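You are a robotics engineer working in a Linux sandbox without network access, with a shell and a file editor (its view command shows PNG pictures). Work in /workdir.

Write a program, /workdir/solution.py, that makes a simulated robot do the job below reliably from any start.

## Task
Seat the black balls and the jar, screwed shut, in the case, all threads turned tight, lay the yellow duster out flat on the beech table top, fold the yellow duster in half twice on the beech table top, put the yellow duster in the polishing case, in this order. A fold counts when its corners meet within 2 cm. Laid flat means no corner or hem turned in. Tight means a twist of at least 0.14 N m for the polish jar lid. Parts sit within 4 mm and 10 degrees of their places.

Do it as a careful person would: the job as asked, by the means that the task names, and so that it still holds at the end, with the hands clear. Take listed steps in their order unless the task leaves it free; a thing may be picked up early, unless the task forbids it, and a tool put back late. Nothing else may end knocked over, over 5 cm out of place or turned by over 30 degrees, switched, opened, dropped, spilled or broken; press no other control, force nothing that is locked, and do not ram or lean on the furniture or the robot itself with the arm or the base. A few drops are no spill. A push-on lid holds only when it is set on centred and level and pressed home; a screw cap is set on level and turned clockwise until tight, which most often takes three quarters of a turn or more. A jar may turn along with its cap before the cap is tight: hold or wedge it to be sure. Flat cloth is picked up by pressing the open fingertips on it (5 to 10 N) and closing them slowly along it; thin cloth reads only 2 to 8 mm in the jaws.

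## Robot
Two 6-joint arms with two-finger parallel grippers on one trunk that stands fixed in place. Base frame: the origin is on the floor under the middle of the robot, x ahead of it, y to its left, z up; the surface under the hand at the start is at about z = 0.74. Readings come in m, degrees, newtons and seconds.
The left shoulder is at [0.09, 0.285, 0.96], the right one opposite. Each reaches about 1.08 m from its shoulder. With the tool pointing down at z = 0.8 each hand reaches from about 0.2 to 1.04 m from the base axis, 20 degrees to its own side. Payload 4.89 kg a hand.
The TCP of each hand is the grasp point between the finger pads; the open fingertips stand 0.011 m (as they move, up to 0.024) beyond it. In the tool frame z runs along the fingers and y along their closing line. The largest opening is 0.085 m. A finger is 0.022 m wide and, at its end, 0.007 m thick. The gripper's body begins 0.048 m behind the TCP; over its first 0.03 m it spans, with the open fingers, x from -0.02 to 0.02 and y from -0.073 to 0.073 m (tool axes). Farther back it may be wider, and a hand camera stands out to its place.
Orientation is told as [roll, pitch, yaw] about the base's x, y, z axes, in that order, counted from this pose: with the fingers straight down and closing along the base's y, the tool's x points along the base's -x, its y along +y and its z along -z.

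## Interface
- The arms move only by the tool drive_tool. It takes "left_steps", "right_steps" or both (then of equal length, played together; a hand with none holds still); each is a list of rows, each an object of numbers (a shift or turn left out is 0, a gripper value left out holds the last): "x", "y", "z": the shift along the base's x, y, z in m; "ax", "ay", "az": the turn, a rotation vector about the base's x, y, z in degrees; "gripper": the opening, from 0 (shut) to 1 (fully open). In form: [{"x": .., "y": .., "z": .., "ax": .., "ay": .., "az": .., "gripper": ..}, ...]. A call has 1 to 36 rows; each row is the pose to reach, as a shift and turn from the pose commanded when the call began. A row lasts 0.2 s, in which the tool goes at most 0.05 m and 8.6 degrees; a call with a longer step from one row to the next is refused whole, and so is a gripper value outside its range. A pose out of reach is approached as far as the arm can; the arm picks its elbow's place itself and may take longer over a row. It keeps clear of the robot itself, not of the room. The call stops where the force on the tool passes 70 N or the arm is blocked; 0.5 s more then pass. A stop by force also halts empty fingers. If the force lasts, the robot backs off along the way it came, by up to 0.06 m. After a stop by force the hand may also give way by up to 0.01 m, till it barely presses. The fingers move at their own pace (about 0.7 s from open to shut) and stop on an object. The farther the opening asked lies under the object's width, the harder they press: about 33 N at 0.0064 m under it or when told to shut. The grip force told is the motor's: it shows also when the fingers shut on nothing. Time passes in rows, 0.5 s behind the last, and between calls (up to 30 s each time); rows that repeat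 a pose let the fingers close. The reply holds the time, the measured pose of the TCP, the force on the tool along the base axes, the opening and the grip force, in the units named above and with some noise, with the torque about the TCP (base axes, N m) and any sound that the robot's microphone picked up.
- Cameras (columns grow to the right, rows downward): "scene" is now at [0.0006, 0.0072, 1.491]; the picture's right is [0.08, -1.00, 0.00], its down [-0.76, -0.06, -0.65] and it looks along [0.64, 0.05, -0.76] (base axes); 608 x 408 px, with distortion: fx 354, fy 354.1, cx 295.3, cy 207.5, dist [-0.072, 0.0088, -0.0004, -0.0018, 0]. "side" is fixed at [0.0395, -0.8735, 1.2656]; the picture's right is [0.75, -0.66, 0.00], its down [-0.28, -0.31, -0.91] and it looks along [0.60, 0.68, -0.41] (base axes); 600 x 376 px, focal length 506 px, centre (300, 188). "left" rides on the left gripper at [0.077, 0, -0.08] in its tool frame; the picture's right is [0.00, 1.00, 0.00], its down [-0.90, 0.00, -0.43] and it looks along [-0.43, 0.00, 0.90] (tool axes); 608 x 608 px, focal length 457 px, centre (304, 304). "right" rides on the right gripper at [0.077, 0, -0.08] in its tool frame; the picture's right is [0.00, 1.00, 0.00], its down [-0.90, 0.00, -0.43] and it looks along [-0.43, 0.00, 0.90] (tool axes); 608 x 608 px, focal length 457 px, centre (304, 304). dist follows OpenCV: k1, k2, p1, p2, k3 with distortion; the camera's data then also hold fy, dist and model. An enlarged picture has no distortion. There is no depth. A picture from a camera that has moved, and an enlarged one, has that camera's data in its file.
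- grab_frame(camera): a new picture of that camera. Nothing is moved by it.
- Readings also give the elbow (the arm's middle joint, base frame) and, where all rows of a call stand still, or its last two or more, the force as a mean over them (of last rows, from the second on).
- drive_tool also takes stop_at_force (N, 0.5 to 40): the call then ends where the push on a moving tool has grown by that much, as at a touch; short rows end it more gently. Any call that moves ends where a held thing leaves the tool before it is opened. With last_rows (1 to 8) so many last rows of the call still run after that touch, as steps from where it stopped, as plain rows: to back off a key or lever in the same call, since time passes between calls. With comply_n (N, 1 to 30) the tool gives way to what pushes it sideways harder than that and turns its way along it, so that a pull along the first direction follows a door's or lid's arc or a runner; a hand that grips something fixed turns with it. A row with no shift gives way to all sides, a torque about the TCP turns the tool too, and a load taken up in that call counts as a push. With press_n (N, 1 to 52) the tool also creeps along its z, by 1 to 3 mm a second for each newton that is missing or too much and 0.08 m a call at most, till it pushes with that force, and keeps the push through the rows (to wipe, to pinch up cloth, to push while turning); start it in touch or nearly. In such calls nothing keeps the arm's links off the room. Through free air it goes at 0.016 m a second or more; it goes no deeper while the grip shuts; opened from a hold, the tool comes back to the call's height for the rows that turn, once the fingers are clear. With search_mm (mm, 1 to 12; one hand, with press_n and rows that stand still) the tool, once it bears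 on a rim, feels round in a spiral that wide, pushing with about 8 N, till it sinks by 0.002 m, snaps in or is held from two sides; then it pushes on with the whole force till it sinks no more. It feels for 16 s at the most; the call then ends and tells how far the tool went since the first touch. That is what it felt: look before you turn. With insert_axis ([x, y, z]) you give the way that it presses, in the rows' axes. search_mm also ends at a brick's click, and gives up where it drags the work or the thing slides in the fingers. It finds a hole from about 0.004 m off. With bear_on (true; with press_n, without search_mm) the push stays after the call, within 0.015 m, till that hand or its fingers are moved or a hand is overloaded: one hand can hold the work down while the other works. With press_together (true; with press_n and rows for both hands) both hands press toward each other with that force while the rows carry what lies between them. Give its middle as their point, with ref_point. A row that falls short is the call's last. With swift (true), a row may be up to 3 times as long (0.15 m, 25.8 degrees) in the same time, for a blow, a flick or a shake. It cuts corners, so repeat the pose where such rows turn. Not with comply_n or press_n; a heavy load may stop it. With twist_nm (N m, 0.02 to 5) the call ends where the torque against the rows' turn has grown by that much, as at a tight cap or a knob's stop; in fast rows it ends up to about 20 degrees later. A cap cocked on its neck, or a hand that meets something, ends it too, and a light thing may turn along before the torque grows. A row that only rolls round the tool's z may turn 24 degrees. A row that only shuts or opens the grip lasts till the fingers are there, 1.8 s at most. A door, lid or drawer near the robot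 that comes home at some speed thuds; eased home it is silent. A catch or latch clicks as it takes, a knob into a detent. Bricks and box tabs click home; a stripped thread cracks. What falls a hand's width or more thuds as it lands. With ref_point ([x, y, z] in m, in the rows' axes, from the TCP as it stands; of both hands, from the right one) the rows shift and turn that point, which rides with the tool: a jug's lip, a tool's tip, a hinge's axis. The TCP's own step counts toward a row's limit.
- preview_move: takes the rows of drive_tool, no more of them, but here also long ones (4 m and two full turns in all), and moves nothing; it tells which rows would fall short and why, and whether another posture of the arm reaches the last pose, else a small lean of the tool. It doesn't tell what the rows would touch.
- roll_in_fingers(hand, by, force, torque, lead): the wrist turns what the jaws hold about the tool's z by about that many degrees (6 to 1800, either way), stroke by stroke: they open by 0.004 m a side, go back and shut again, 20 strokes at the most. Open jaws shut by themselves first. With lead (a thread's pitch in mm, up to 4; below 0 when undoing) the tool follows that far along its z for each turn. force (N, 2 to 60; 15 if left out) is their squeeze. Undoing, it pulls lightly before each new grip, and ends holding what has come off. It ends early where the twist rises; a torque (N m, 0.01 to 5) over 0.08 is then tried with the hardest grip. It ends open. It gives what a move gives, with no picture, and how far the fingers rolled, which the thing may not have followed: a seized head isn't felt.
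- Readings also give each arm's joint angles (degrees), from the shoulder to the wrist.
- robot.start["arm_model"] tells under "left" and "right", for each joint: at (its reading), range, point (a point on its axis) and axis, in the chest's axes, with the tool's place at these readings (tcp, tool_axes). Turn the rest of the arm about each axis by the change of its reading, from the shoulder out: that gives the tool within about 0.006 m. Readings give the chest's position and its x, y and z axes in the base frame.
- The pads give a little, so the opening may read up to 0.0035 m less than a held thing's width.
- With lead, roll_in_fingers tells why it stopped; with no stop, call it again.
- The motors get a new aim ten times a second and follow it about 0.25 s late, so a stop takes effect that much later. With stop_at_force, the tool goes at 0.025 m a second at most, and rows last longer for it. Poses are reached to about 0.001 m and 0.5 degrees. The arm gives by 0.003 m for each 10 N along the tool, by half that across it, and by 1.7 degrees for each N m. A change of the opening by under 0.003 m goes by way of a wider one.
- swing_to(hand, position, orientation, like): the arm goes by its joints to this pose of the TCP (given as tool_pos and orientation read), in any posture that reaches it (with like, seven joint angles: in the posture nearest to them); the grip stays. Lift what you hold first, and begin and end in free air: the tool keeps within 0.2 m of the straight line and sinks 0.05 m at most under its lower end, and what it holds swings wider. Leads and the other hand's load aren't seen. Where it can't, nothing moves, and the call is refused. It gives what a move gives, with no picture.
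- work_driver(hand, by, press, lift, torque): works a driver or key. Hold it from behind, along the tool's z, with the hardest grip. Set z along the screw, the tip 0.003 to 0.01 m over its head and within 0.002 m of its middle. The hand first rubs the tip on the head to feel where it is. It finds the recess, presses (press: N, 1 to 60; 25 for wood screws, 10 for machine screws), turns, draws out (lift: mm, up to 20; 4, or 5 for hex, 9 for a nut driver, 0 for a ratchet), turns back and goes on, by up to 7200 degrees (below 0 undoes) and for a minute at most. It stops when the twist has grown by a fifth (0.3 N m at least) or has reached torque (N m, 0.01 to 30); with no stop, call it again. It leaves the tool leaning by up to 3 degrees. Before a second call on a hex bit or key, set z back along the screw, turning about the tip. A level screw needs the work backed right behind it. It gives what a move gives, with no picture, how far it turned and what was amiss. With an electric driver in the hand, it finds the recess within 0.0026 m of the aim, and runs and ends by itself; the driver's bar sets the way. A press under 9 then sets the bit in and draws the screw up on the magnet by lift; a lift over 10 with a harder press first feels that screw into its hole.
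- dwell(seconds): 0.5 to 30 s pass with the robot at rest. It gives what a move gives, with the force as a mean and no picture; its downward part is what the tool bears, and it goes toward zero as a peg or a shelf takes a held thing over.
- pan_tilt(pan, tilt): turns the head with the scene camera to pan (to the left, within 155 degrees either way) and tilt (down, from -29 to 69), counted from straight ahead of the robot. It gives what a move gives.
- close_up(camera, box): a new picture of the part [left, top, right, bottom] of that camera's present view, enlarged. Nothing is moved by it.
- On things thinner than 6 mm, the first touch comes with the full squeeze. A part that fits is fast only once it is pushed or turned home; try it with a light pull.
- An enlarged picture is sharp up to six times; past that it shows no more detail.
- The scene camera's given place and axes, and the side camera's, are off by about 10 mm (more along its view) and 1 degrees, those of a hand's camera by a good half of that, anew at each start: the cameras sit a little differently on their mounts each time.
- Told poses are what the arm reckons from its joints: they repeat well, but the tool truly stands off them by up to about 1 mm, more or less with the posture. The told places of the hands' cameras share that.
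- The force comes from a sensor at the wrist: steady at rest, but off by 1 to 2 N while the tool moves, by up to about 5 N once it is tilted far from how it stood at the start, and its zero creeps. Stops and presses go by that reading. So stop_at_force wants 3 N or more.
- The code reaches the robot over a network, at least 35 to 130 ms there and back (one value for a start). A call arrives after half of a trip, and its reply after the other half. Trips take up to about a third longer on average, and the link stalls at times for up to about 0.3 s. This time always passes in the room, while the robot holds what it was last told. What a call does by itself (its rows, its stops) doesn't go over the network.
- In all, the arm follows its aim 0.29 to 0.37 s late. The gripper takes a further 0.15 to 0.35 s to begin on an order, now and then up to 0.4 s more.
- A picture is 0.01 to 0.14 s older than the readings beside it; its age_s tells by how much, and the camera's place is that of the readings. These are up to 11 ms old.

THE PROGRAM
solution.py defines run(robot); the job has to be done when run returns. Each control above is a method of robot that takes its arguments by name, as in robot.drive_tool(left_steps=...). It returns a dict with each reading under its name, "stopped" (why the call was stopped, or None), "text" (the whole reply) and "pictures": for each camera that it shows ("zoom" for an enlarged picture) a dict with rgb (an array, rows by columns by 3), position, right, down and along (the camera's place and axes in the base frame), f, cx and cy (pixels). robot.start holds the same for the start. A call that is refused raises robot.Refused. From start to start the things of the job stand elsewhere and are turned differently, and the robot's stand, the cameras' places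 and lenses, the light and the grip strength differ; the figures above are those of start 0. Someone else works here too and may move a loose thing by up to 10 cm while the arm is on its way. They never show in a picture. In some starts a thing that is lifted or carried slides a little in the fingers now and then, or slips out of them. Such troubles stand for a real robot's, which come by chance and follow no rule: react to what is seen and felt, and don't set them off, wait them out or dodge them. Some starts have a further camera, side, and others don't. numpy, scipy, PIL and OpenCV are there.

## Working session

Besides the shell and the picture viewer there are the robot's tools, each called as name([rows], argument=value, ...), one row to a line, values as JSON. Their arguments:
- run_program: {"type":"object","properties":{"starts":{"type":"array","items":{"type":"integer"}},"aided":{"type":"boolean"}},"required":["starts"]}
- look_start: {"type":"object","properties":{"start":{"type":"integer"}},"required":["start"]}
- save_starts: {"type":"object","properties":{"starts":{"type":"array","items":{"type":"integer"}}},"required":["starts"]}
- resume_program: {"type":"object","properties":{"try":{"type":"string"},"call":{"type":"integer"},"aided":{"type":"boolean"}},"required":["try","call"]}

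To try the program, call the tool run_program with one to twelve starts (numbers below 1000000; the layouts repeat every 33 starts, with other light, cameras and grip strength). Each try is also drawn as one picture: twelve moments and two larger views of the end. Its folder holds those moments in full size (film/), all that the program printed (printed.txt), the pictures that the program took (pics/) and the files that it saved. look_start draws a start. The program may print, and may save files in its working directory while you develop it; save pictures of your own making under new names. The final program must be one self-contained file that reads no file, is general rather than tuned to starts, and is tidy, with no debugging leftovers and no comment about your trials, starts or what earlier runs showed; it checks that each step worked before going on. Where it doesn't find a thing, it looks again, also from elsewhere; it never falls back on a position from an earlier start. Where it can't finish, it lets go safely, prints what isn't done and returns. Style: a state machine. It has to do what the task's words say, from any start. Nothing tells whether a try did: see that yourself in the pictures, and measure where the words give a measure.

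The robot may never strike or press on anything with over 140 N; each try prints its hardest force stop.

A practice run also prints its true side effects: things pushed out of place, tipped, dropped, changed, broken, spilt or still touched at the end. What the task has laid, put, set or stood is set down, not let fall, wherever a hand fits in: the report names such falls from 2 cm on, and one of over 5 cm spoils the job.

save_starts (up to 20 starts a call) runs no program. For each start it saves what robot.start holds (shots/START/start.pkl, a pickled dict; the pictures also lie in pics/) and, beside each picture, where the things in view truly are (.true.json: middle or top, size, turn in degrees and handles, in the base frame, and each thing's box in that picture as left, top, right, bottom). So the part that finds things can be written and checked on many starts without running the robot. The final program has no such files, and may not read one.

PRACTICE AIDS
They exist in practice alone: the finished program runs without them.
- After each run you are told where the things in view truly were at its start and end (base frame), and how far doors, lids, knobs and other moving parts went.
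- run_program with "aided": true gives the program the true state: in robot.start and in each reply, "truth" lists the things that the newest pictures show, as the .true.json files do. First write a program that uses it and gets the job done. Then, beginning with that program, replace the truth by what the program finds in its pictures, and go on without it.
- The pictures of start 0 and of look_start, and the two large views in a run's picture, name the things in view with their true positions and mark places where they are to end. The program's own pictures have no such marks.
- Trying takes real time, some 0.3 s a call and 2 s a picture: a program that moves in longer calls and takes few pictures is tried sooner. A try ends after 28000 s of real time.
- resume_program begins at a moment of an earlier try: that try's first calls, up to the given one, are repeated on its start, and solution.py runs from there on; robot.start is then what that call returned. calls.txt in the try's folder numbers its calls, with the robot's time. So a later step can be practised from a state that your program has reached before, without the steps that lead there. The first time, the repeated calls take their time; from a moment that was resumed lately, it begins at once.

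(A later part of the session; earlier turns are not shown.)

```bash
cd /workdir && cat src/a_core.py src/e_duster.py src/j_job.py
```

```text
"""Packs the polishing case: both balls, the jar screwed shut, then the duster, spread and folded twice.

Lengths are in metres and angles in degrees, in the base frame. A pose is (x, y, z, yaw, lean_x, lean_y):
the TCP, the tool's turn about the vertical, and the horizontal way and amount by which the fingers lean.
"""
import contextlib
import enum
import functools
import itertools
import math
from collections import Counter, namedtuple

import cv2
import numpy as np
from scipy import ndimage
from scipy.optimize import least_squares, minimize
from scipy.spatial.distance import cdist
from scipy.spatial.transform import Rotation

HANDS = ("left", "right")
OTHER = {"left": "right", "right": "left"}
UP = np.array([0.0, 0.0, 1.0])

# The robot
TOOL_DOWN = np.diag([-1.0, 1.0, -1.0])
CAMERA_PLACE = np.array([0.077, 0.0, -0.08])
CAMERA_AXES = np.array([[0.0, 1.0, 0.0], [-0.9026, 0.0, -0.4305], [-0.4305, 0.0, 0.9026]]).T
FULL_OPEN = 0.085
FINGER_HALF_WIDTH = 0.011
TRUNK_ROOM = 0.33
ROW_KEYS = ("x", "y", "z", "ax", "ay", "az")
MAX_ROWS = 36

# The things
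TABLE_Z = 0.74
BALL_RADIUS = 0.0064
REST_LIFT = 0.0048
JAR_FLATS, JAR_SHOULDER, JAR_HEIGHT, POLISH_RADIUS = 0.042, 0.034, 0.045, 0.0147
LID_RADIUS, LID_HEIGHT = 0.0205, 0.012
CASE_HALF, CASE_HEIGHT, CASE_FLOOR = np.array([0.1385, 0.1043]), 0.020, 0.005
TRAY_AT, TRAY_HALF = np.array([-0.034, 0.0]), 0.0975
POCKET_AT = np.array([0.0922, 0.0])
SOCKETS_AT = np.array([[0.0922, 0.07], [0.0922, -0.07]])
DUSTER_SIDE = 0.293


class Setback(Exception):
    """A step did not work out; the state machine recovers and tries it again."""


# ---------------------------------------------------------------- geometry

def unit(vector):
    return vector / max(math.hypot(*vector), 1e-9)


def distance(a, b):
    return math.dist(a, b)


def heading(angle):
    return np.array([np.cos(np.radians(angle)), np.sin(np.radians(angle))])


def bearing(vector):
    return math.degrees(math.atan2(vector[1], vector[0]))


def wrap(angle, period=360.0):
    return (angle + period / 2) % period - period / 2


def above(points, height):
    """Points of the plan at a height over the table."""
    points = np.asarray(points, float)[..., :2]
    return np.concatenate([points, np.full(points.shape[:-1] + (1,), TABLE_Z + height)], axis=-1)


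def ring(centre, radius, count=24, start=0.0):
    return np.asarray(centre)[:2] + radius * heading(start + np.arange(count) * 360 / count).T


def rectangle(half):
    return np.array([[1, 1], [-1, 1], [-1, -1], [1, -1]]) * half


def midpoints(corners):
    return (corners + np.roll(corners, 1, axis=0)) / 2


def divided(rows, parts=4):
    """The rows, with others set in evenly between them."""
    return np.vstack([rows[:1]] + [np.linspace(a, b, parts + 1)[1:] for a, b in itertools.pairwise(rows)])


class Frame:
    """An origin and a direction in the plan."""

    def __init__(self, origin, angle):
        self.origin, self.angle = np.array(origin, float), float(angle)
        self.axes = np.array([heading(angle), heading(angle + 90)])

    def to_base(self, points):
        return self.origin + np.asarray(points) @ self.axes

    def to_local(self, points):
        return (np.asarray(points)[..., :2] - self.origin) @ self.axes.T


def rotation(vector):
    return cv2.Rodrigues(np.radians(vector))[0]


def tool_axes(pose):
    return rotation([pose[5], -pose[4], 0.0]) @ rotation([0.0, 0.0, pose[3]]) @ TOOL_DOWN


def turn_between(pose, goal):
    return Rotation.from_matrix(tool_axes(goal) @ tool_axes(pose).T).as_rotvec(degrees=True)


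def shifted(pose, shift):
    moved = np.array(pose, float)
    moved[:len(shift)] += shift
    return moved


def raised(pose, rise):
    return shifted(pose, UP * rise)


def tip_length(width):
    """How far the fingertips stand beyond the TCP; they swing on an arc as they close."""
    return 0.057 * np.sqrt(1 - (width / 0.114 - 0.103) ** 2) - 0.0329


def pose_with(offset, point, yaw, lean=(0.0, 0.0)):
    """The pose that brings a place given in tool axes to a point."""
    pose = np.r_[point, yaw, lean]
    return shifted(pose, -tool_axes(pose) @ offset)


def place_of(offset, pose):
    return pose[:3] + tool_axes(pose) @ offset


TIP = UP * tip_length(0.0)


# ---------------------------------------------------------------- arms

class Arm:
    """Reach and outline of one arm, taken from the robot's own joint model."""

    def __init__(self, model, chest):
        point, axis = np.array(model["point"]) + chest, np.array(model["axis"])
        tcp = np.array(model["tcp"]) + chest
        self.base = point[0]
        self.upper = np.linalg.norm(np.cross(point[3] - point[1], axis[1]))
        self.fore = np.linalg.norm(np.cross(point[4] - point[3], axis[1]))
        self.inset = (point[5] - point[0]) @ axis[1]
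        self.knuckle = abs((point[6] - point[5]) @ axis[5])
        self.tool = abs((tcp - point[5]) @ axis[6])

    def azimuth(self, point):
        out = np.asarray(point)[:2] - self.base[:2]
        return bearing(out) - np.degrees(math.asin(self.inset / max(math.hypot(*out), abs(self.inset))))

    def wrist(self, pose):
        """The three wrist joints, from the forearm's end to the tool's root."""
        along = tool_axes(pose)[:, 2]
        root = pose[:3] - self.tool * along
        x, y = heading(self.azimuth(root) + 90)
        middle = root - self.knuckle * unit(np.array([-along[2] * y, along[2] * x, along[0] * y - along[1] * x]))
        return middle - (self.inset * x, self.inset * y, 0.0), middle, root

    def spare(self, pose):
        """The stretch that the arm has left at a pose; below zero it is out of reach."""
        end, middle, root = self.wrist(pose)
        roughly = pose[3] - self.azimuth(root)
        roll = roughly + wrap(bearing((middle - root) @ tool_axes(pose)) - roughly)
        return self.upper + self.fore - 0.010 - distance(end, self.base) if abs(roll) < 165 else -1.0

    def leaning(self, offset, point, yaw, lean=(0.0, 0.0), most=60):
        """Like pose_with, leaning outward as much as it takes to reach; None if that is too much."""
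        out = heading(self.azimuth(point))
        for more in range(0, most + 1, 2):
            pose = pose_with(offset, point, yaw, lean + more * out)
            if self.spare(pose) >= 0:
                return pose
        return None

    def pitching(self, offset, point, yaw, tilt=0.0, most=34):
        """Like leaning, but about the fingers' closing line only, which thus stays level."""
        sense = np.sign(heading(yaw) @ heading(self.azimuth(point))) or 1.0
        for pitch in np.arange(tilt * sense, most + 1, 2) * sense:
            pose = pose_with(offset, point, yaw, pitch * heading(yaw))
            if min(self.spare(pose), self.spare(raised(pose, 0.04))) >= 0:
                return pose
        return None

    def lifted(self, pose, height):
        """A pose over the given one with the TCP at least this high, leaning as reach asks."""
        point = above(pose, max(height, pose[2] - TABLE_Z))
        reached = self.leaning(np.zeros(3), point, pose[3], pose[4:])
        return np.r_[point, pose[3:]] if reached is None else reached

    def spheres(self, pose):
        """Centres and radii of spheres that cover the forearm, wrist, gripper and camera."""
        end, middle, root = self.wrist(pose)
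        span, way = distance(end, self.base), unit(end - self.base)
        along = (span ** 2 + self.upper ** 2 - self.fore ** 2) / (2 * span)
        elbow = self.base + along * way + np.sqrt(max(self.upper ** 2 - along ** 2, 0)) * unit(UP - way * way[2])
        gripper = np.array([[0, 0, 0.01], [0, 0.03, -0.03], [0, -0.03, -0.03], [0, 0.035, -0.065],
                            [0, -0.035, -0.065], CAMERA_PLACE, [0, 0, -0.11], [0, 0, -0.15], [0, 0, -0.19]])
        centres = np.vstack([np.linspace(elbow, end, 7), (end + middle) / 2, middle, root,
                             pose[:3] + gripper @ tool_axes(pose).T])
        return centres, np.r_[[0.06] * 10, 0.02, [0.027] * 4, 0.03, [0.048] * 3]


class Rig:
    """The robot's calls, with its latest readings and the hand cameras' true mounts."""

    def __init__(self, robot):
        self.robot = robot
        self.readings = dict(robot.start)
        chest = np.array(robot.start["chest position"])
        self.arms = {hand: Arm(robot.start["arm_model"][hand], chest) for hand in HANDS}
        self.mounts = {hand: np.zeros(6) for hand in HANDS}
        self.facing = 0.0

    def call(self, name, **arguments):
        reply = getattr(self.robot, name)(**arguments)
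        self.readings.update(reply)
        DBG.call(self, name, arguments, reply)  #DBG
        return reply

    def width(self, hand):
        return self.readings[hand + "_width"]

    def force(self, hand):
        return np.array(self.readings[hand + "_ft_force"])

    def pose(self, hand):
        position = np.array(self.readings[hand + "_tool_pos"])
        turn = Rotation.from_euler("xyz", self.readings[hand + "_orientation"], degrees=True)
        along = turn.apply(-UP)
        lean = unit(along[:2]) * np.degrees(np.arctan2(np.linalg.norm(along[:2]), -along[2]))
        upright = Rotation.from_rotvec([-lean[1], lean[0], 0.0], degrees=True) * turn
        azimuth = self.arms[hand].azimuth(position)
        return np.r_[position, azimuth + wrap(upright.as_rotvec(degrees=True)[2] - azimuth), lean]

    def gap(self, poses):
        """The least room between the two arms at these poses."""
        (left, left_radii), (right, right_radii) = (self.arms[hand].spheres(poses[hand]) for hand in HANDS)
        return (cdist(left, right) - left_radii[:, None] - right_radii).min()

    def follow(self, paths, pace=0.045, turn_pace=7.5, width=None, **options):
        """Moves the hands together through their lists of poses; returns why that was stopped, or None."""
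        tracks = {hand: [self.pose(hand)] for hand in paths}
        for goals in zip(*paths.values()):
            legs = [(track[-1], goal) for track, goal in zip(tracks.values(), goals)]
            length = max(max(distance(a[:3], b[:3]) / pace, distance(a[3:], b[3:]) / turn_pace) for a, b in legs)
            for track, (a, b) in zip(tracks.values(), legs):
                track.extend(np.linspace(a, b, int(length) + 2)[1:])
        done, last = 0, len(next(iter(tracks.values()))) - 1
        while done < last:
            end = min(done + MAX_ROWS, last)
            while any(distance(pose[3:], track[done][3:]) > 150
                      for track in tracks.values() for pose in track[done:end + 1]):
                end -= 1
            steps = {hand + "_steps": [self.row(track[done], pose, width) for pose in track[done + 1:end + 1]]
                     for hand, track in tracks.items()}
            stopped = self.call("drive_tool", **steps, **options)["stopped"]
            if stopped:
                return stopped
            done = end
        return None

    @staticmethod
    def row(origin, pose, width):
        row = dict(zip(ROW_KEYS, np.r_[pose[:3] - origin[:3], turn_between(origin, pose)].tolist()))
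        if width is not None:
            row["gripper"] = float(np.clip(width / FULL_OPEN, 0, 1))
        return row

    def move_all(self, paths, **options):
        """Like follow, for moves that have to arrive."""
        if any(pose is None for path in paths.values() for pose in path):
            raise Setback("a pose is out of reach")
        stopped = self.follow(paths, **options)
        if stopped:
            raise Setback(stopped)
        for hand, path in paths.items():
            if distance(self.pose(hand)[:3], path[-1][:3]) > 0.015:
                raise Setback(f"the {hand} hand fell short of its goal")

    def move(self, hand, *path, **options):
        self.move_all({hand: path}, **options)

    def travel(self, goals, height=0.11, width=None):
        """Takes hands to poses by ways that keep this high over the table; a hand with none draws back."""
        if any(goal is None for goal in goals.values()):
            raise Setback("a pose is out of reach")
        ways = {hand: self.way_to(hand, goals.get(hand, self.rest(hand)), height) for hand in HANDS}
        crossings = zip(*(np.linspace(*way[:2], 12)[1:] for way in ways.values()))
        if goals and any(self.gap(dict(zip(HANDS, poses))) < 0.015 for poses in crossings):
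            self.travel({})
            ways = {hand: self.way_to(hand, goal, height) for hand, goal in goals.items()}
        self.move_all(ways, width=width)

    def way_to(self, hand, goal, height):
        return [self.arms[hand].lifted(pose, height) for pose in (self.pose(hand), goal)] + [goal]

    def rest(self, hand):
        """A hand's pose on its own side, out of the other's way and view."""
        arm = self.arms[hand]
        place = above(arm.base[:2] + 0.48 * heading(self.facing + (15 if hand == "left" else -15)), 0.3)
        return np.r_[place, arm.azimuth(place), 0, 0]

    def touch(self, hand, depth, force=4.0):
        """Sinks by at most this depth; tells whether the tool met something."""
        return bool(self.follow({hand: [raised(self.pose(hand), -depth)]}, pace=0.003, stop_at_force=force))

    def grip(self, hands, *widths, **options):
        rows = [{"gripper": float(np.clip(width / FULL_OPEN, 0, 1))} for width in widths]
        self.call("drive_tool", **{hand + "_steps": rows for hand in hands}, **options)

    def view(self, hand):
        picture = self.call("grab_frame", camera=hand)["pictures"][hand]
        return View.of_hand(picture, self.pose(hand), self.mounts[hand])

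    def sighting(self, hand, point, reach, yaw=None, lean=(0.0, 0.0)):
        """The pose whose camera sees a point from this far, clear of the fingers."""
        arm = self.arms[hand]
        offset = CAMERA_PLACE + reach * CAMERA_AXES @ unit(np.array([0.0, -0.17, 1.0]))
        return arm.leaning(offset, point, arm.azimuth(point) if yaw is None else yaw, np.array(lean))

    def look(self, hand, point, reach, yaw=None, lean=(0.0, 0.0)):
        self.travel({hand: self.sighting(hand, point, reach, yaw, lean)}, width=FULL_OPEN)
        self.call("dwell", seconds=0.5)
        return self.view(hand)


# ---------------------------------------------------------------- the duster in pictures

Tip = namedtuple("Tip", "point inward merit")


def duster_mask(plan):
    tint = plan.yellow - plan.red
    possible = plan.seen & (plan.red > -0.25) & (plan.light > -2.0)
    surely = tint[possible & (tint > 0.28)]
    return possible & (tint > (np.clip(0.35 * np.median(surely), 0.14, 0.25) if len(surely) else 0.25))


def line_through(points):
    """The middle of a run of points, its direction from first to last, and their scatter about that line."""
    middle = points.mean(axis=0)
    _, spread, axes = np.linalg.svd(points - middle, full_matrices=False)
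    return middle, axes[0] * np.sign(axes[0] @ (points[-1] - points[0])), spread[1] / np.sqrt(len(points))


def crossing(first, second):
    along = np.linalg.lstsq(np.c_[first[1], -second[1]], second[0] - first[0], rcond=None)[0][0]
    return first[0] + along * first[1]


class Shape:
    """The outline of the duster as it lies."""

    def __init__(self, outline):
        self.outline = resampled(ndimage.gaussian_filter1d(outline, 1.0, axis=0, mode="wrap"), 0.001)
        self.centre = centroid(outline)
        self.cover = area(outline) / DUSTER_SIDE ** 2

    def run(self, index, first, last):
        return self.outline[(index + np.arange(first, last, np.sign(last - first))) % len(self.outline)]

    def tips(self):
        """The outline's points; the merit of each tells how much it looks like a corner of the cloth."""
        back, ahead = (np.roll(self.outline, shift, axis=0) - self.outline for shift in (12, -12))
        bend = np.linalg.norm(back + ahead, axis=1)
        tips = []
        for index in np.flatnonzero((bend > 0.006) & (bend == ndimage.maximum_filter1d(bend, 17, mode="wrap"))):
            point, inward = self.outline[index], unit(back[index] + ahead[index])
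            if depth_in(self.outline, point + 0.004 * inward) > 0:
                sides = line_through(self.run(index, -4, -32)), line_through(self.run(index, 4, 32))
                angle = np.degrees(np.arccos(np.clip(sides[0][1] @ sides[1][1], -1, 1)))
                flaws = [(angle - 88) / 16, distance(crossing(*sides), point) / 0.005,
                         (sides[0][2] + sides[1][2]) / 0.002]
                tips.append(Tip(point, inward, 1 / (1 + np.sum(np.square(flaws)))))
        return tips

    def corners(self):
        """The corners of the four-sided figure that the outline's sides follow, anticlockwise."""
        frame, half = box_around(self.outline, 0.0)
        local = frame.to_local(self.outline) / half
        sides = []
        for angle in (0, 90, 180, 270):
            out, along = local @ heading(angle), abs(local @ heading(angle + 90))
            sides.append(line_through(self.outline[(out > along) & (along < 0.8)]))
        return np.array([crossing(sides[i], sides[(i + 1) % 4]) for i in range(4)])

    def is_folded(self, folds):
        """Whether this is the outline of the duster laid flat and then neatly halved so many times."""
        if not 0.85 < self.cover * 2 ** folds < 1.25:
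            return False
        corners = self.corners()
        sides = np.sort(np.linalg.norm(corners - np.roll(corners, 1, axis=0), axis=1))
        excess = sides - DUSTER_SIDE / np.array(((1, 1, 1, 1), (2, 2, 1, 1), (2, 2, 2, 2))[folds])
        dent = max(-depth_in(self.outline, corner) for corner in corners)
        DBG.note(excess=excess, dent=dent)  #DBG
        return dent < (0.009, 0.014, 0.02)[folds] and abs(excess).max() < (0.010, 0.016, 0.018)[folds]


def find_duster(view, centre, half=0.34, scale=0.001):
    """The duster's shape in a view and whether all of it shows, or None."""
    plan = Plan(view, centre, half, scale, height=0.002)
    blobs = plan.blobs(duster_mask(plan), speck=0.003, crack=0.003)
    if not blobs or area(blobs[0]) < 0.003:
        return None
    hidden = cv2.morphologyEx((~plan.seen | (plan.light < -0.7) & (plan.yellow < -0.12)).astype(np.uint8),
                              cv2.MORPH_OPEN, plan.disc(0.012))
    shape = Shape(blobs[0])
    shape.whole = plan.at(cv2.dilate(hidden, plan.disc(0.008)), shape.outline).sum() < 8
    return shape



# ---------------------------------------------------------------- the state machine

class State(enum.Enum):
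    """The states, each with what it sees to and how often it may be entered."""
    FIND_TABLE = ("finding the table", 4)
    CALIBRATE = ("measuring the hand cameras", 5)
    SURVEY = ("finding the case", 5)
    BALLS = ("seating the balls", 16)
    JAR = ("seating the jar", 14)
    LID = ("screwing the jar shut", 10)
    INSPECT = ("looking at the duster", 90)
    SPREAD = ("laying the duster flat", 55)
    FOLD_ONCE = ("the first fold", 10)
    FOLD_TWICE = ("the second fold", 12)
    STOW = ("putting the duster in the case", 16)
    CHECK = ("the last check", 5)
    DONE = ("nothing", 1)


class Job:
    """Runs the states; each has a method of its name that makes one attempt and returns the next state."""

    def __init__(self, robot):
        self.rig = Rig(robot)
        self.bench = Bench(self.rig)
        self.packer, self.folder = Packer(self.bench), Folder(self.bench)
        self.shape = None

    def find_table(self, attempt):
        self.bench.find_table(attempt)
        return State.CALIBRATE

    def calibrate(self, attempt):
        self.bench.calibrate(attempt)
        return State.SURVEY

    def survey(self, attempt):
        self.bench.survey(attempt)
        return State.BALLS

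    def balls(self, _):
        return State.JAR if self.packer.seat_balls() else State.BALLS

    def jar(self, _):
        return State.LID if self.packer.seat_jar() else State.JAR

    def lid(self, _):
        return State.INSPECT if self.packer.screw_lid() else State.LID

    def inspect(self, _):
        folder = self.folder
        self.shape = folder.see()
        if not self.shape.is_folded(folder.folds):
            return State.SPREAD
        if folder.folds == 2 and folder.is_stowed(self.shape):
            return State.CHECK
        if min(map(folder.room_by_case, self.shape.outline[::10])) < 0.005:
            return State.SPREAD
        return (State.FOLD_ONCE, State.FOLD_TWICE, State.STOW)[folder.folds]

    def spread(self, _):
        self.folder.spread(self.shape)
        return State.INSPECT

    def fold_once(self, _):
        self.folder.fold_once(self.shape)
        return State.INSPECT

    def fold_twice(self, _):
        self.folder.fold_twice(self.shape)
        return State.INSPECT

    def stow(self, _):
        self.bench.see_case()
        self.folder.stow(self.shape)
        return State.INSPECT

    def check(self, _):
        view = self.bench.see_case()
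        if self.packer.free_seats(view, BALL):
            return State.BALLS
        return State.JAR if self.packer.free_seats(view, LID) else State.DONE

    def let_go(self):
        """Sets down whatever the hands still hold, the duster well inside the table, and lifts them clear."""
        rig = self.rig
        holding = [hand for hand in HANDS if rig.width(hand) > 0.0005 and rig.readings[hand + "_grip_force"] > 5]
        with contextlib.suppress(Setback, rig.robot.Refused):
            poses = {hand: rig.pose(hand) for hand in holding if rig.width(hand) < 0.008}
            if any(pose[2] > TABLE_Z + 0.04 for pose in poses.values()):
                middle = np.mean([pose[:2] for pose in poses.values()], axis=0)
                shift = self.bench.on_table(middle, 0.24) - middle
                rig.travel({hand: rig.arms[hand].lifted(np.r_[above(pose[:2] + shift, 0), pose[3], 0, 0], 0.09)
                            for hand, pose in poses.items()}, 0.3)
        for hand in HANDS:
            with contextlib.suppress(rig.robot.Refused):
                if hand in holding:
                    rig.touch(hand, rig.pose(hand)[2] - TABLE_Z)
        for hand in HANDS:
            with contextlib.suppress(rig.robot.Refused):
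                if rig.pose(hand)[2] < TABLE_Z + 0.1:
                    rig.follow({hand: [raised(rig.pose(hand), 0.002)] * 3}, width=rig.width(hand) + 0.016)
                    self.folder.fingers.withdraw([hand])

    def run(self):
        state, visits = State.FIND_TABLE, Counter()
        state = getattr(self, "first", state)  #DBG
        while state is not State.DONE and visits[state] < state.value[1]:
            visits[state] += 1
            DBG.log("STATE", state.name); DBG.hook(self, state)  #DBG
            try:
                state = getattr(self, state.name.lower())(visits[state] - 1)
            except (Setback, self.rig.robot.Refused) as trouble:
                print(f"Setback in {state.value[0]}: {trouble}")
                DBG.note(setback=str(trouble))  #DBG
                self.let_go()
        with contextlib.suppress(Setback, self.rig.robot.Refused):
            self.rig.travel({})
        print("The job is done." if state is State.DONE else f"Not done: {state.value[0]} and what follows it.")


def run(robot):
    Job(robot).run()
```

```bash
cd /workdir && cat src/f_bench.py src/g_parts.py src/dbg.py
```

```text
# ---------------------------------------------------------------- looking about

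class Bench:
    """What is known of the table and the case, and the ways to look at them."""

    def __init__(self, rig):
        self.rig = rig
        self.table = self.half = self.case = None
        self.views = []
        self.calibrated = set()

    def find_table(self, attempt):
        rig = self.rig
        views = [View(rig.robot.start["pictures"]["scene"])]
        if attempt:
            for pan in (-50, 50, 0):
                rig.call("pan_tilt", pan=pan, tilt=58 - 8 * attempt)
                views.append(View(rig.call("grab_frame", camera="scene")["pictures"]["scene"]))
        found = find_table(views)
        if found is None:
            raise Setback("the table is not in sight")
        self.table, self.half = found
        rig.facing = self.table.angle

    def on_table(self, point, margin):
        """The nearest point that lies this far inside the table's edges."""
        limit = self.half - margin
        return self.table.to_base(np.clip(self.table.to_local(point), -limit, limit))

    def calibrate(self, attempt):
        """Finds how each hand camera sits, from the grain of the table seen from five sides."""
        rig = self.rig
        for hand in [hand for hand in HANDS if hand not in self.calibrated]:
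            arm = rig.arms[hand]
            way = heading(bearing(self.table.origin - arm.base[:2]) + 15 * (0, 1, -1)[attempt % 3])
            spot = above(self.on_table(arm.base[:2] + (0.55 + 0.04 * attempt) * way, 0.14), 0.0)
            out = arm.azimuth(spot)
            shots = []
            for turn, reach, lean in ((0, 0.36, (0, 0)), (-75, 0.28, (0, 12)), (0, 0.27, (-15, 0)),
                                      (10, 0.30, (14, 0)), (75, 0.28, (0, -12))):
                view = rig.look(hand, spot, reach, out + turn, Frame((0, 0), out).to_base(lean))
                shots.append((view.picture, rig.pose(hand)))
            mount = find_mount(shots, spot)
            if mount is None:
                raise Setback(f"the {hand} camera's pictures do not agree")
            rig.mounts[hand] = mount
            self.calibrated.add(hand)

    def nearer_hand(self, point):
        return min(HANDS, key=lambda hand: distance(self.rig.arms[hand].base[:2], point[:2]))

    def overview(self, point, reach, turn=0.0, lean=0.0):
        """A view of a point of the table by the nearer hand, turned and leaning outward by so much."""
        hand = self.nearer_hand(point)
        azimuth = self.rig.arms[hand].azimuth(point)
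        return self.rig.look(hand, above(point, 0.0), reach, azimuth + turn, lean * heading(azimuth))

    def survey(self, attempt=0):
        """Takes pictures of the whole table top, and finds its edges and the case in them."""
        spots = np.array([[-0.4, 0.55], [-0.4, -0.05], [-0.4, -0.6]]) + 0.15 * heading(120 * attempt) * (attempt > 0)
        self.views = [self.overview(spot, 0.55) for spot in self.table.to_base(spots * self.half)]
        self.table, self.half = find_table(self.views) or (self.table, self.half)
        case = next(filter(None, (find_case(view, self.table) for view in self.views[::-1])), None)
        if case is None:
            raise Setback("the case is not in sight")
        self.case = case

    def search_views(self):
        """Yields views of the table: those at hand, then new ones, then closer ones from other sides."""
        yield from self.views[::-1]
        self.survey()
        yield from self.views[::-1]
        for along, depth in itertools.product(np.linspace(-0.8, 0.8, 5), (-0.55, 0.4)):
            yield self.overview(self.table.to_base(self.half * (depth, along)), 0.36, turn=60 * np.sign(depth))

    def see_case(self):
        """Measures the case anew; returns a close view of its seats."""
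        for _ in range(2):
            view = self.overview(self.case.to_base(POCKET_AT - (0.015, 0)), 0.26)
            case, clarity = fit_case(view, self.case)
            DBG.log("case", case.origin, case.angle, clarity); DBG.pics[-1]["tag"] = "case"  #DBG
            if clarity > 0.33:
                self.case = case
                return view
            self.survey()
        raise Setback("the case's rims do not show")


# ---------------------------------------------------------------- balls, jar and lid

Grasp = namedtuple("Grasp", "hand yaw seat_yaw pitch offset room")
STROKE, TIGHT = 40, 0.28


class Packer:
    """Seats the balls and the jar in the case and screws the lid on."""

    def __init__(self, bench):
        self.bench, self.rig = bench, bench.rig

    def seats(self, part):
        return self.bench.case.to_base(SOCKETS_AT if part is BALL else [POCKET_AT])

    def free_seats(self, view, part):
        return [seat for seat in self.seats(part)
                if all(distance(place, seat) > 0.003 for place in find_marks(view, part, seat, 0.04, part.seated))]

    def loose(self, view, part, centre, half):
        """The places, as (x, y, height of the foot), of such parts that are not in their seats."""
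        bench, places = self.bench, []
        for seen in find_marks(view, part, centre, half):
            pixel = view.project(above(seen, part.mark))
            local = bench.case.to_local(view.ground(pixel, CASE_HEIGHT + part.mark))
            if (abs(local - TRAY_AT) < TRAY_HALF).all():
                foot = CASE_FLOOR
            elif (abs(local) < CASE_HALF).all():
                foot = CASE_HEIGHT
            else:
                foot = REST_LIFT if part is BALL and on_rest(view, seen) else 0.0
            place = view.ground(pixel, foot + part.mark)
            in_seat = cdist([view.ground(pixel, part.seated + part.mark)], self.seats(part)).min() < 0.003
            if not in_seat and distance(bench.on_table(place, 0.0), place) < 0.01:
                places.append(np.r_[place, foot])
        return places

    def find(self, part):
        """A loose part's place, with a close view of it."""
        bench = self.bench
        for wide in bench.search_views():
            for rough in self.loose(wide, part, wide.ground(wide.centre), 0.5):
                view = bench.overview(rough, 0.26)
                DBG.pics[-1]["tag"] = "find " + part.name  #DBG
                places = self.loose(view, part, rough, 0.14)
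                if places:
                    return places[0], view
        raise Setback(f"no loose {part.name} is in sight")

    @staticmethod
    def holding(part, place, yaw, pitch, offset=0.0):
        """The pose in which the fingers hold a part whose foot is at this place."""
        tips = above(place[:2] + offset * heading(yaw), place[2] + part.tips + FINGER_HALF_WIDTH * np.sin(np.radians(pitch)))
        return pose_with(UP * tip_length(part.width), tips, yaw, pitch * heading(yaw))

    def room_around(self, part, place, view):
        """A function that tells how far points lie from whatever stands beside a part."""
        case = self.bench.case
        plan = Plan(view, place, 0.1, 0.001, place[2] + 0.006)
        body = np.vstack([above(ring(place, part.width * 0.58 + 0.004), place[2] + rise) for rise in (0, part.height)])
        others = plan.seen & ((abs(plan.red - 0.05) > 0.18) | (abs(plan.yellow - 0.02) > 0.22)) & (plan.red > -0.5)
        others &= ~plan.inside(hull(view.ground(view.project(body), place[2] + 0.006)))
        others = ndimage.binary_opening(others | (plan.red < -0.5) & (place[2] != REST_LIFT), iterations=2)
        if place[2] + part.tips < CASE_HEIGHT:
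            tray = plan.inside(case.to_base(TRAY_AT + rectangle(TRAY_HALF)))
            others |= plan.inside(case.to_base(rectangle(CASE_HALF))) & ~tray
        room = (ndimage.distance_transform_edt(~others) - ndimage.distance_transform_edt(others)) * plan.scale
        return lambda points: plan.at(room, points)

    def plan_grasp(self, part, place, seat, view):
        """The grasp that has room for the fingers and reaches both the part and its seat with the least pitch."""
        room, case = self.room_around(part, place, view), self.bench.case
        fingers = np.array([(x, side * (part.width / 2 + y)) for x in np.linspace(-1, 1, 5) * FINGER_HALF_WIDTH
                            for y in (0.002, 0.008, 0.014, 0.02) for side in (1, -1)])
        corner, step = (jar_corner(view, place[:2], place[2]), 60) if part is JAR else (case.angle, 15)
        choices = []
        for (hand, arm), angle in itertools.product(self.rig.arms.items(), range(0, 360, step)):
            turn = wrap(corner + angle - arm.azimuth(place))
            yaw, seat_yaw = arm.azimuth(place) + turn, arm.azimuth(seat) + wrap(case.angle - arm.azimuth(seat), 60)
            stations = [(place, yaw)] + [(seat, seat_yaw + swing * (part is LID)) for swing in (-STROKE, STROKE)]
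            pitch = next((pitch for pitch in range(0, 31, 2) if all(
                arm.spare(raised(self.holding(part, *station, pitch), rise)) >= 0
                for station in stations for rise in (0, 0.06))), None)
            if pitch is not None:
                for offset in (0.0, 0.0065, -0.0065) if part is BALL else (0.0,):
                    clear = room(Frame(place[:2], yaw).to_base(fingers + (offset, 0))).min()
                    cost = pitch / 10 + abs(turn) / 120 + distance(arm.base[:2], seat[:2]) + 220 * abs(offset)
                    choices.append((cost - 200 * min(clear, 0.015) + 5 * (clear <= 0),
                                    Grasp(hand, yaw, seat_yaw, pitch, offset, clear)))
        if not choices:
            raise Setback(f"the {part.name} is out of reach")
        return min(choices)[1]

    def pick(self, part, seat):
        """Closes a hand on a loose part; returns the grasp and the part's place."""
        rig = self.rig
        place, view = self.find(part)
        grasp = self.plan_grasp(part, place, seat, view)
        hand = grasp.hand
        DBG.log("grasp", part.name, place, *grasp)  #DBG
        rig.travel({hand: raised(self.holding(part, place, grasp.yaw, grasp.pitch), 0.06)}, width=part.width + 0.016)
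        places = self.loose(rig.view(hand), part, place, 0.06)
        DBG.pics[-1]["tag"] = "hover " + part.name; DBG.log("hover", *places)  #DBG
        if not places or distance(places[0], place) > 0.004:
            raise Setback(f"the {part.name} is no longer where it was seen")
        pose = self.holding(part, places[0], grasp.yaw, grasp.pitch, grasp.offset)
        rig.move(hand, raised(pose, 0.03), pace=0.02)
        if rig.follow({hand: [pose]}, pace=0.004, stop_at_force=5):
            if rig.pose(hand)[2] > pose[2] + 0.004:
                raise Setback(f"the fingers met something beside the {part.name}")
            rig.move(hand, raised(rig.pose(hand), 0.001))
        rig.grip([hand], part.width + 0.006, part.width, 0, 0)
        self.check_hold(hand, part)
        return grasp, places[0]

    def check_hold(self, hand, part):
        if not -0.0045 < self.rig.width(hand) - part.width < 0.003:
            raise Setback(f"the {part.name} is not held as it should be")

    def carry(self, part, grasp, place, goal):
        """Takes a held part from its place to another, gently and just clear of what may stand on the way."""
        rig, case = self.rig, self.bench.case
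        tall = [(socket, BALL_RADIUS, BALL.seated + BALL.height) for socket in SOCKETS_AT]
        tall += [] if part is JAR else [(POCKET_AT, 0.025, JAR.seated + JAR_HEIGHT)]

        def clearance(local):
            heights = [height for centre, radius, height in tall
                       if distance(local, centre) < radius + part.width / 2 + 0.035]
            jar_may_be_loose = part is BALL and (abs(local) > CASE_HALF - 0.01).any()
            return max(max(heights, default=CASE_HEIGHT) + 0.007, (JAR_HEIGHT + 0.003) * jar_may_be_loose)

        points = np.linspace(place[:2], goal[:2], int(distance(place[:2], goal[:2]) / 0.015) + 2)
        yaws = np.linspace(rig.pose(grasp.hand)[3], grasp.seat_yaw, len(points))
        stations = [(np.r_[point, clearance(case.to_local(point))], yaw) for point, yaw in zip(points, yaws)]
        way = [self.holding(part, *station, grasp.pitch, grasp.offset) for station in [*stations, (goal, yaws[-1])]]
        rig.move(grasp.hand, *way, pace=0.016)
        self.check_hold(grasp.hand, part)

    def bring(self, part, seat, rim):
        """Picks a part up and holds it just over its seat's rim; one that has slid is set aside instead."""
        goal = np.r_[seat, rim + 0.005]
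        grasp, place = self.pick(part, goal)
        before = self.rig.view(grasp.hand)
        DBG.pics[-1]["tag"] = "held " + part.name  #DBG
        self.carry(part, grasp, place, goal)
        slide = slide_between(before, self.rig.view(grasp.hand), above(ring(place, part.radius + 0.002), place[2] + part.mark))
        DBG.pics[-1]["tag"] = "brought " + part.name  #DBG
        if slide > 4.5 and part is not BALL:
            self.set_aside(part, grasp, seat)
            raise Setback(f"the {part.name} slid in the fingers")
        return grasp

    def set_aside(self, part, grasp, seat):
        """Stands a part in the tray, where it can be gripped anew."""
        self.carry(part, grasp, seat, np.r_[self.bench.case.to_base(TRAY_AT + (0.03, 0)), CASE_FLOOR + 0.015])
        self.rig.touch(grasp.hand, 0.025)
        self.leave(grasp.hand, part)

    def leave(self, hand, part):
        rig = self.rig
        rig.grip([hand], part.width + 0.004, part.width + 0.014)
        rig.move(hand, raised(rig.pose(hand), 0.04), pace=0.02)

    def seat_balls(self):
        """Seats one ball; tells whether both were in already."""
        free = self.free_seats(self.bench.see_case(), BALL)
        if free:
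            hand = self.bring(BALL, free[0], CASE_HEIGHT).hand
            self.rig.touch(hand, 0.03)
            self.leave(hand, BALL)
        return not free

    def seat_jar(self):
        """Seats the jar; tells whether it was in already."""
        rig = self.rig
        free = self.free_seats(self.bench.see_case(), JAR)
        if not free:
            return True
        grasp = self.bring(JAR, free[0], CASE_HEIGHT)
        hand, home = grasp.hand, self.holding(JAR, np.r_[free[0], JAR.seated], grasp.seat_yaw, grasp.pitch)
        rig.touch(hand, 0.025, force=12)
        DBG.log("jar over home", rig.pose(hand)[:3] - home[:3])  #DBG
        if rig.pose(hand)[2] > home[2] + 0.006:
            rig.call("drive_tool", **{hand + "_steps": [{"z": 0.0}] * 4}, press_n=12, search_mm=4, insert_axis=[0, 0, -1])
            DBG.log("jar over home", rig.pose(hand)[:3] - home[:3])  #DBG
        if rig.pose(hand)[2] > home[2] + 0.008:
            self.set_aside(JAR, grasp, place_of(TIP, rig.pose(hand)))
            raise Setback("the jar does not enter its pocket")
        self.leave(hand, JAR)
        return False

    def swing(self, grasp, seat, turn, **options):
        """Swings the hand round the jar's axis until it is turned this far from its middle posture."""
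        yaws = np.linspace(self.rig.pose(grasp.hand)[3], grasp.seat_yaw + turn, 15)[1:]
        way = [self.holding(LID, np.r_[seat, LID.seated + 0.001], yaw, grasp.pitch) for yaw in yaws]
        return self.rig.follow({grasp.hand: way}, **options)

    def stroke(self, grasp, seat, sense):
        """Grips the lid anew and turns it, clockwise for a sense of -1; tells how far, and if it came to a stop."""
        rig, hand = self.rig, grasp.hand
        rig.grip([hand], LID.width + 0.012)
        self.swing(grasp, seat, -sense * STROKE)
        rig.grip([hand], LID.width, 0)
        self.check_hold(hand, LID)
        start = rig.pose(hand)[3]
        stopped = self.swing(grasp, seat, sense * STROKE, press_n=6, insert_axis=[0, 0, -1], twist_nm=0.3 + 0.12 * sense)
        return abs(rig.pose(hand)[3] - start), bool(stopped)

    def tighten(self, grasp, seat):
        """Turns the lid on slowly, pressing so that the case stays put; tells whether the twist came to be tight."""
        lever = above(seat, LID.seated) - self.rig.pose(grasp.hand)[:3]
        rows = [{"az": -max(row, 0.0)} for row in range(-8, 19)]
        stopped = self.rig.call("drive_tool", **{grasp.hand + "_steps": rows}, ref_point=lever.tolist(),
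                                press_n=16, insert_axis=[0, 0, -1], twist_nm=TIGHT)["stopped"]
        return "torque" in (stopped or "")

    def screw_lid(self):
        """Sets the lid on the jar, which the pocket keeps from turning, and screws it tight."""
        rig = self.rig
        view = self.bench.see_case()
        seat, on_jar = self.seats(LID)[0], not self.free_seats(view, LID)
        if on_jar:
            place = np.r_[seat, LID.seated]
            grasp = self.plan_grasp(LID, place, place, view)
            rig.travel({grasp.hand: self.holding(LID, place, grasp.seat_yaw, grasp.pitch)}, 0.14, LID.width + 0.02)
        else:
            grasp = self.bring(LID, seat, JAR.seated + JAR_HEIGHT)
            rig.touch(grasp.hand, 0.014, force=8)
        turned = 0.0
        for _ in range(10):
            turn, stopped = self.stroke(grasp, seat, -1)
            turned += turn
            DBG.log("turned", turned, stopped)  #DBG
            if stopped and self.tighten(grasp, seat):
                break
        else:
            raise Setback("the lid does not come tight")
        if turned < 150 and not on_jar:
            for _ in range(int(turned / (2 * STROKE)) + 2):
                self.stroke(grasp, seat, 1)
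            raise Setback("the lid came to a stop too early")
        self.leave(grasp.hand, LID)
        return not self.free_seats(self.bench.see_case(), LID)

class _Dbg:
    def __init__(s):
        import time
        s.time=time; s.t0=time.time(); s.n=0; s.pics=[]; s.f=None; s.rig=None; s.tag=''; s.snaps={}; s.on=False
    def log(s,*a):
        if not s.on: return
        if s.f is None: s.f=open('log.txt','w')
        def f(x):
            if isinstance(x,np.ndarray): return str(np.round(x.astype(float),4).tolist())
            if isinstance(x,(float,np.floating)): return '%.4f'%x
            return str(x)
        s.f.write('#%d t%s '%(s.n,s.rig.readings['time'] if s.rig else 0)+' '.join(f(x) for x in a)+'\n'); s.f.flush()
    def call(s,rig,name,args,reply):
        s.rig=rig; s.n+=1; s.on=True
        if name in('grab_frame','close_up'):
            for c,p in reply['pictures'].items():
                q=dict(p); q['rgb']=cv2.imencode('.png',p['rgb'])[1]
                cam=args['camera']
                s.pics.append(dict(n=s.n,tag=s.tag,cam=cam,pic=q,pose=rig.pose(cam) if cam in HANDS else None,mount=rig.mounts[cam].copy() if cam in HANDS else None,truth=reply.get('truth'),t=rig.readings['time']))
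            s.log('  .',name,args,'pic',len(s.pics)-1)
        else:
            hs=[h for h in HANDS if h+'_steps' in args or args.get('hand')==h]
            s.log('  .',name,{k:(len(v) if 'steps' in k else v) for k,v in args.items()},*[x for h in hs for x in (h[0],np.round(rig.pose(h),4)[:3],np.round(rig.pose(h)[3:],1),'w',rig.width(h),'g',rig.readings[h+'_grip_force'],'F',rig.force(h),'Tz',rig.readings[h+'_ft_torque'][2])],'|'.join(l for l in reply['text'].split('\n') if not l.startswith(('time','left_','right_','chest','head','left joints','right joints')))[:330])
    def hook(s,*a): pass
    def truth(s,name,key='centre'):
        return [t for t in (s.rig.readings.get('truth') or []) if t['name']==name and key in t]
    def cloth(s,tag):
        for t in s.truth('yellow duster'): s.log('TRUE',tag,t['own_corners'],'open',t['lies_open'],'top',t['top_z'],{k:v for k,v in t.items() if k not in('own_corners','lies_open','top_z','name','centre','corners','box')})
    def snap(s,f):
        b=f.bench; fr=lambda x:x and (x.origin.tolist(),x.angle)
        s.snaps[s.n]=dict(folds=f.folds,table=fr(b.table),half=b.half.tolist(),case=fr(b.case),site=fr(f.site),place=None if f.place is None else f.place.tolist(),mounts={h:m.tolist() for h,m in b.rig.mounts.items()},model=b.rig.readings['arm_model'])
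    def save(s):
        import pickle
        s.log('real seconds',s.time.time()-s.t0,'cpu',s.time.process_time())
        pickle.dump(s.pics,open('pics.pkl','wb')); pickle.dump(s.snaps,open('snaps.pkl','wb'))
DBG=_Dbg()
_K={0: [0.62, 0.368, 0.743, 0.08], 1: [0.674, 0.459, 0.743, 0.08], 2: [0.786, 0.46, 0.793, 0.13], 3: [0.77, 0.311, 0.843, 0.03], 4: [0.774, 0.408, 0.793, 0.08], 5: [0.658, 0.503, 0.793, 0.13], 6: [0.647, 0.259, 0.693, -0.02], 7: [0.69, 0.392, 0.743, 0.03], 8: [0.831, 0.384, 0.843, 0.03], 9: [0.693, 0.479, 0.743, 0.08], 10: [0.912, -0.26, 0.688, -0.504], 11: [0.645, 0.368, 0.743, 0.03], 12: [0.776, 0.351, 0.793, 0.03], 13: [0.79, 0.256, 0.893, -0.12], 14: [0.801, 0.355, 0.843, 0.08], 15: [0.78, 0.345, 0.793, -0.02], 16: [0.67, 0.233, 0.743, -0.07], 17: [0.577, 0.387, 0.643, 0.03], 18: [0.696, 0.377, 0.843, 0.03], 19: [0.682, 0.378, 0.743, 0.03], 20: [0.851, 0.407, 0.893, 0.13], 21: [0.577, 0.402, 0.693, 0.08], 22: [0.745, 0.397, 0.793, 0.08], 23: [0.611, 0.491, 0.743, 0.18], 24: [0.85, 0.206, 0.893, -0.12], 25: [0.857, 0.317, 0.893, -0.02], 26: [0.657, 0.451, 0.793, 0.13], 27: [0.666, 0.38, 0.743, 0.13], 28: [0.823, 0.329, 0.843, 0.03], 29: [0.717, 0.453, 0.743, 0.13], 30: [0.717, 0.471, 0.743, 0.13], 31: [0.896, 0.485, 0.943, 0.13], 32: [0.694, 0.302, 0.743, -0.07]}
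def WHICH(robot):
    T=robot.start['truth']; q=[t['centre'][:2] for t in T if t['name']=='yellow duster'][0]+[(t.get('centre') or t['top'])[:2] for t in T if t['name']=='beech table top'][0]
    return min(_K,key=lambda k:distance(_K[k],q))
def RESTORE(robot,sn):
    robot.start.setdefault('arm_model',sn['model'])
    r=robot.dwell(seconds=0.5)
    for k,v in r.items(): robot.start.setdefault(k,v)
    rig=Rig(robot); DBG.rig=rig; DBG.on=True; b=Bench(rig); f=Folder(b)
    b.table=Frame(*sn['table']); b.half=np.array(sn['half']); b.case=Frame(*sn['case']); rig.facing=b.table.angle
    f.site=sn['site'] and Frame(*sn['site']); f.place=sn['place'] and np.array(sn['place'])
    rig.mounts={h:np.array(m) for h,m in sn['mounts'].items()}; b.calibrated=set(HANDS)
    f.folds=sn.get('folds',0)
    return rig,b,f
DBG.seen={}; DBG.flips={}
def _note(**k): DBG.seen.update(k); DBG.log('NOTE',*[x for a,b in k.items() for x in (a,np.array(b) if isinstance(b,list) else b)])
DBG.note=_note
def _widths(hands): DBG.seen.setdefault('widths',[]).append([DBG.rig.width(h) for h in hands])
def _pic(hand,tag): DBG.rig.view(hand); DBG.pics[-1]['tag']=tag; DBG.cloth(tag)
DBG.widths=_widths; DBG.pic=_pic
```

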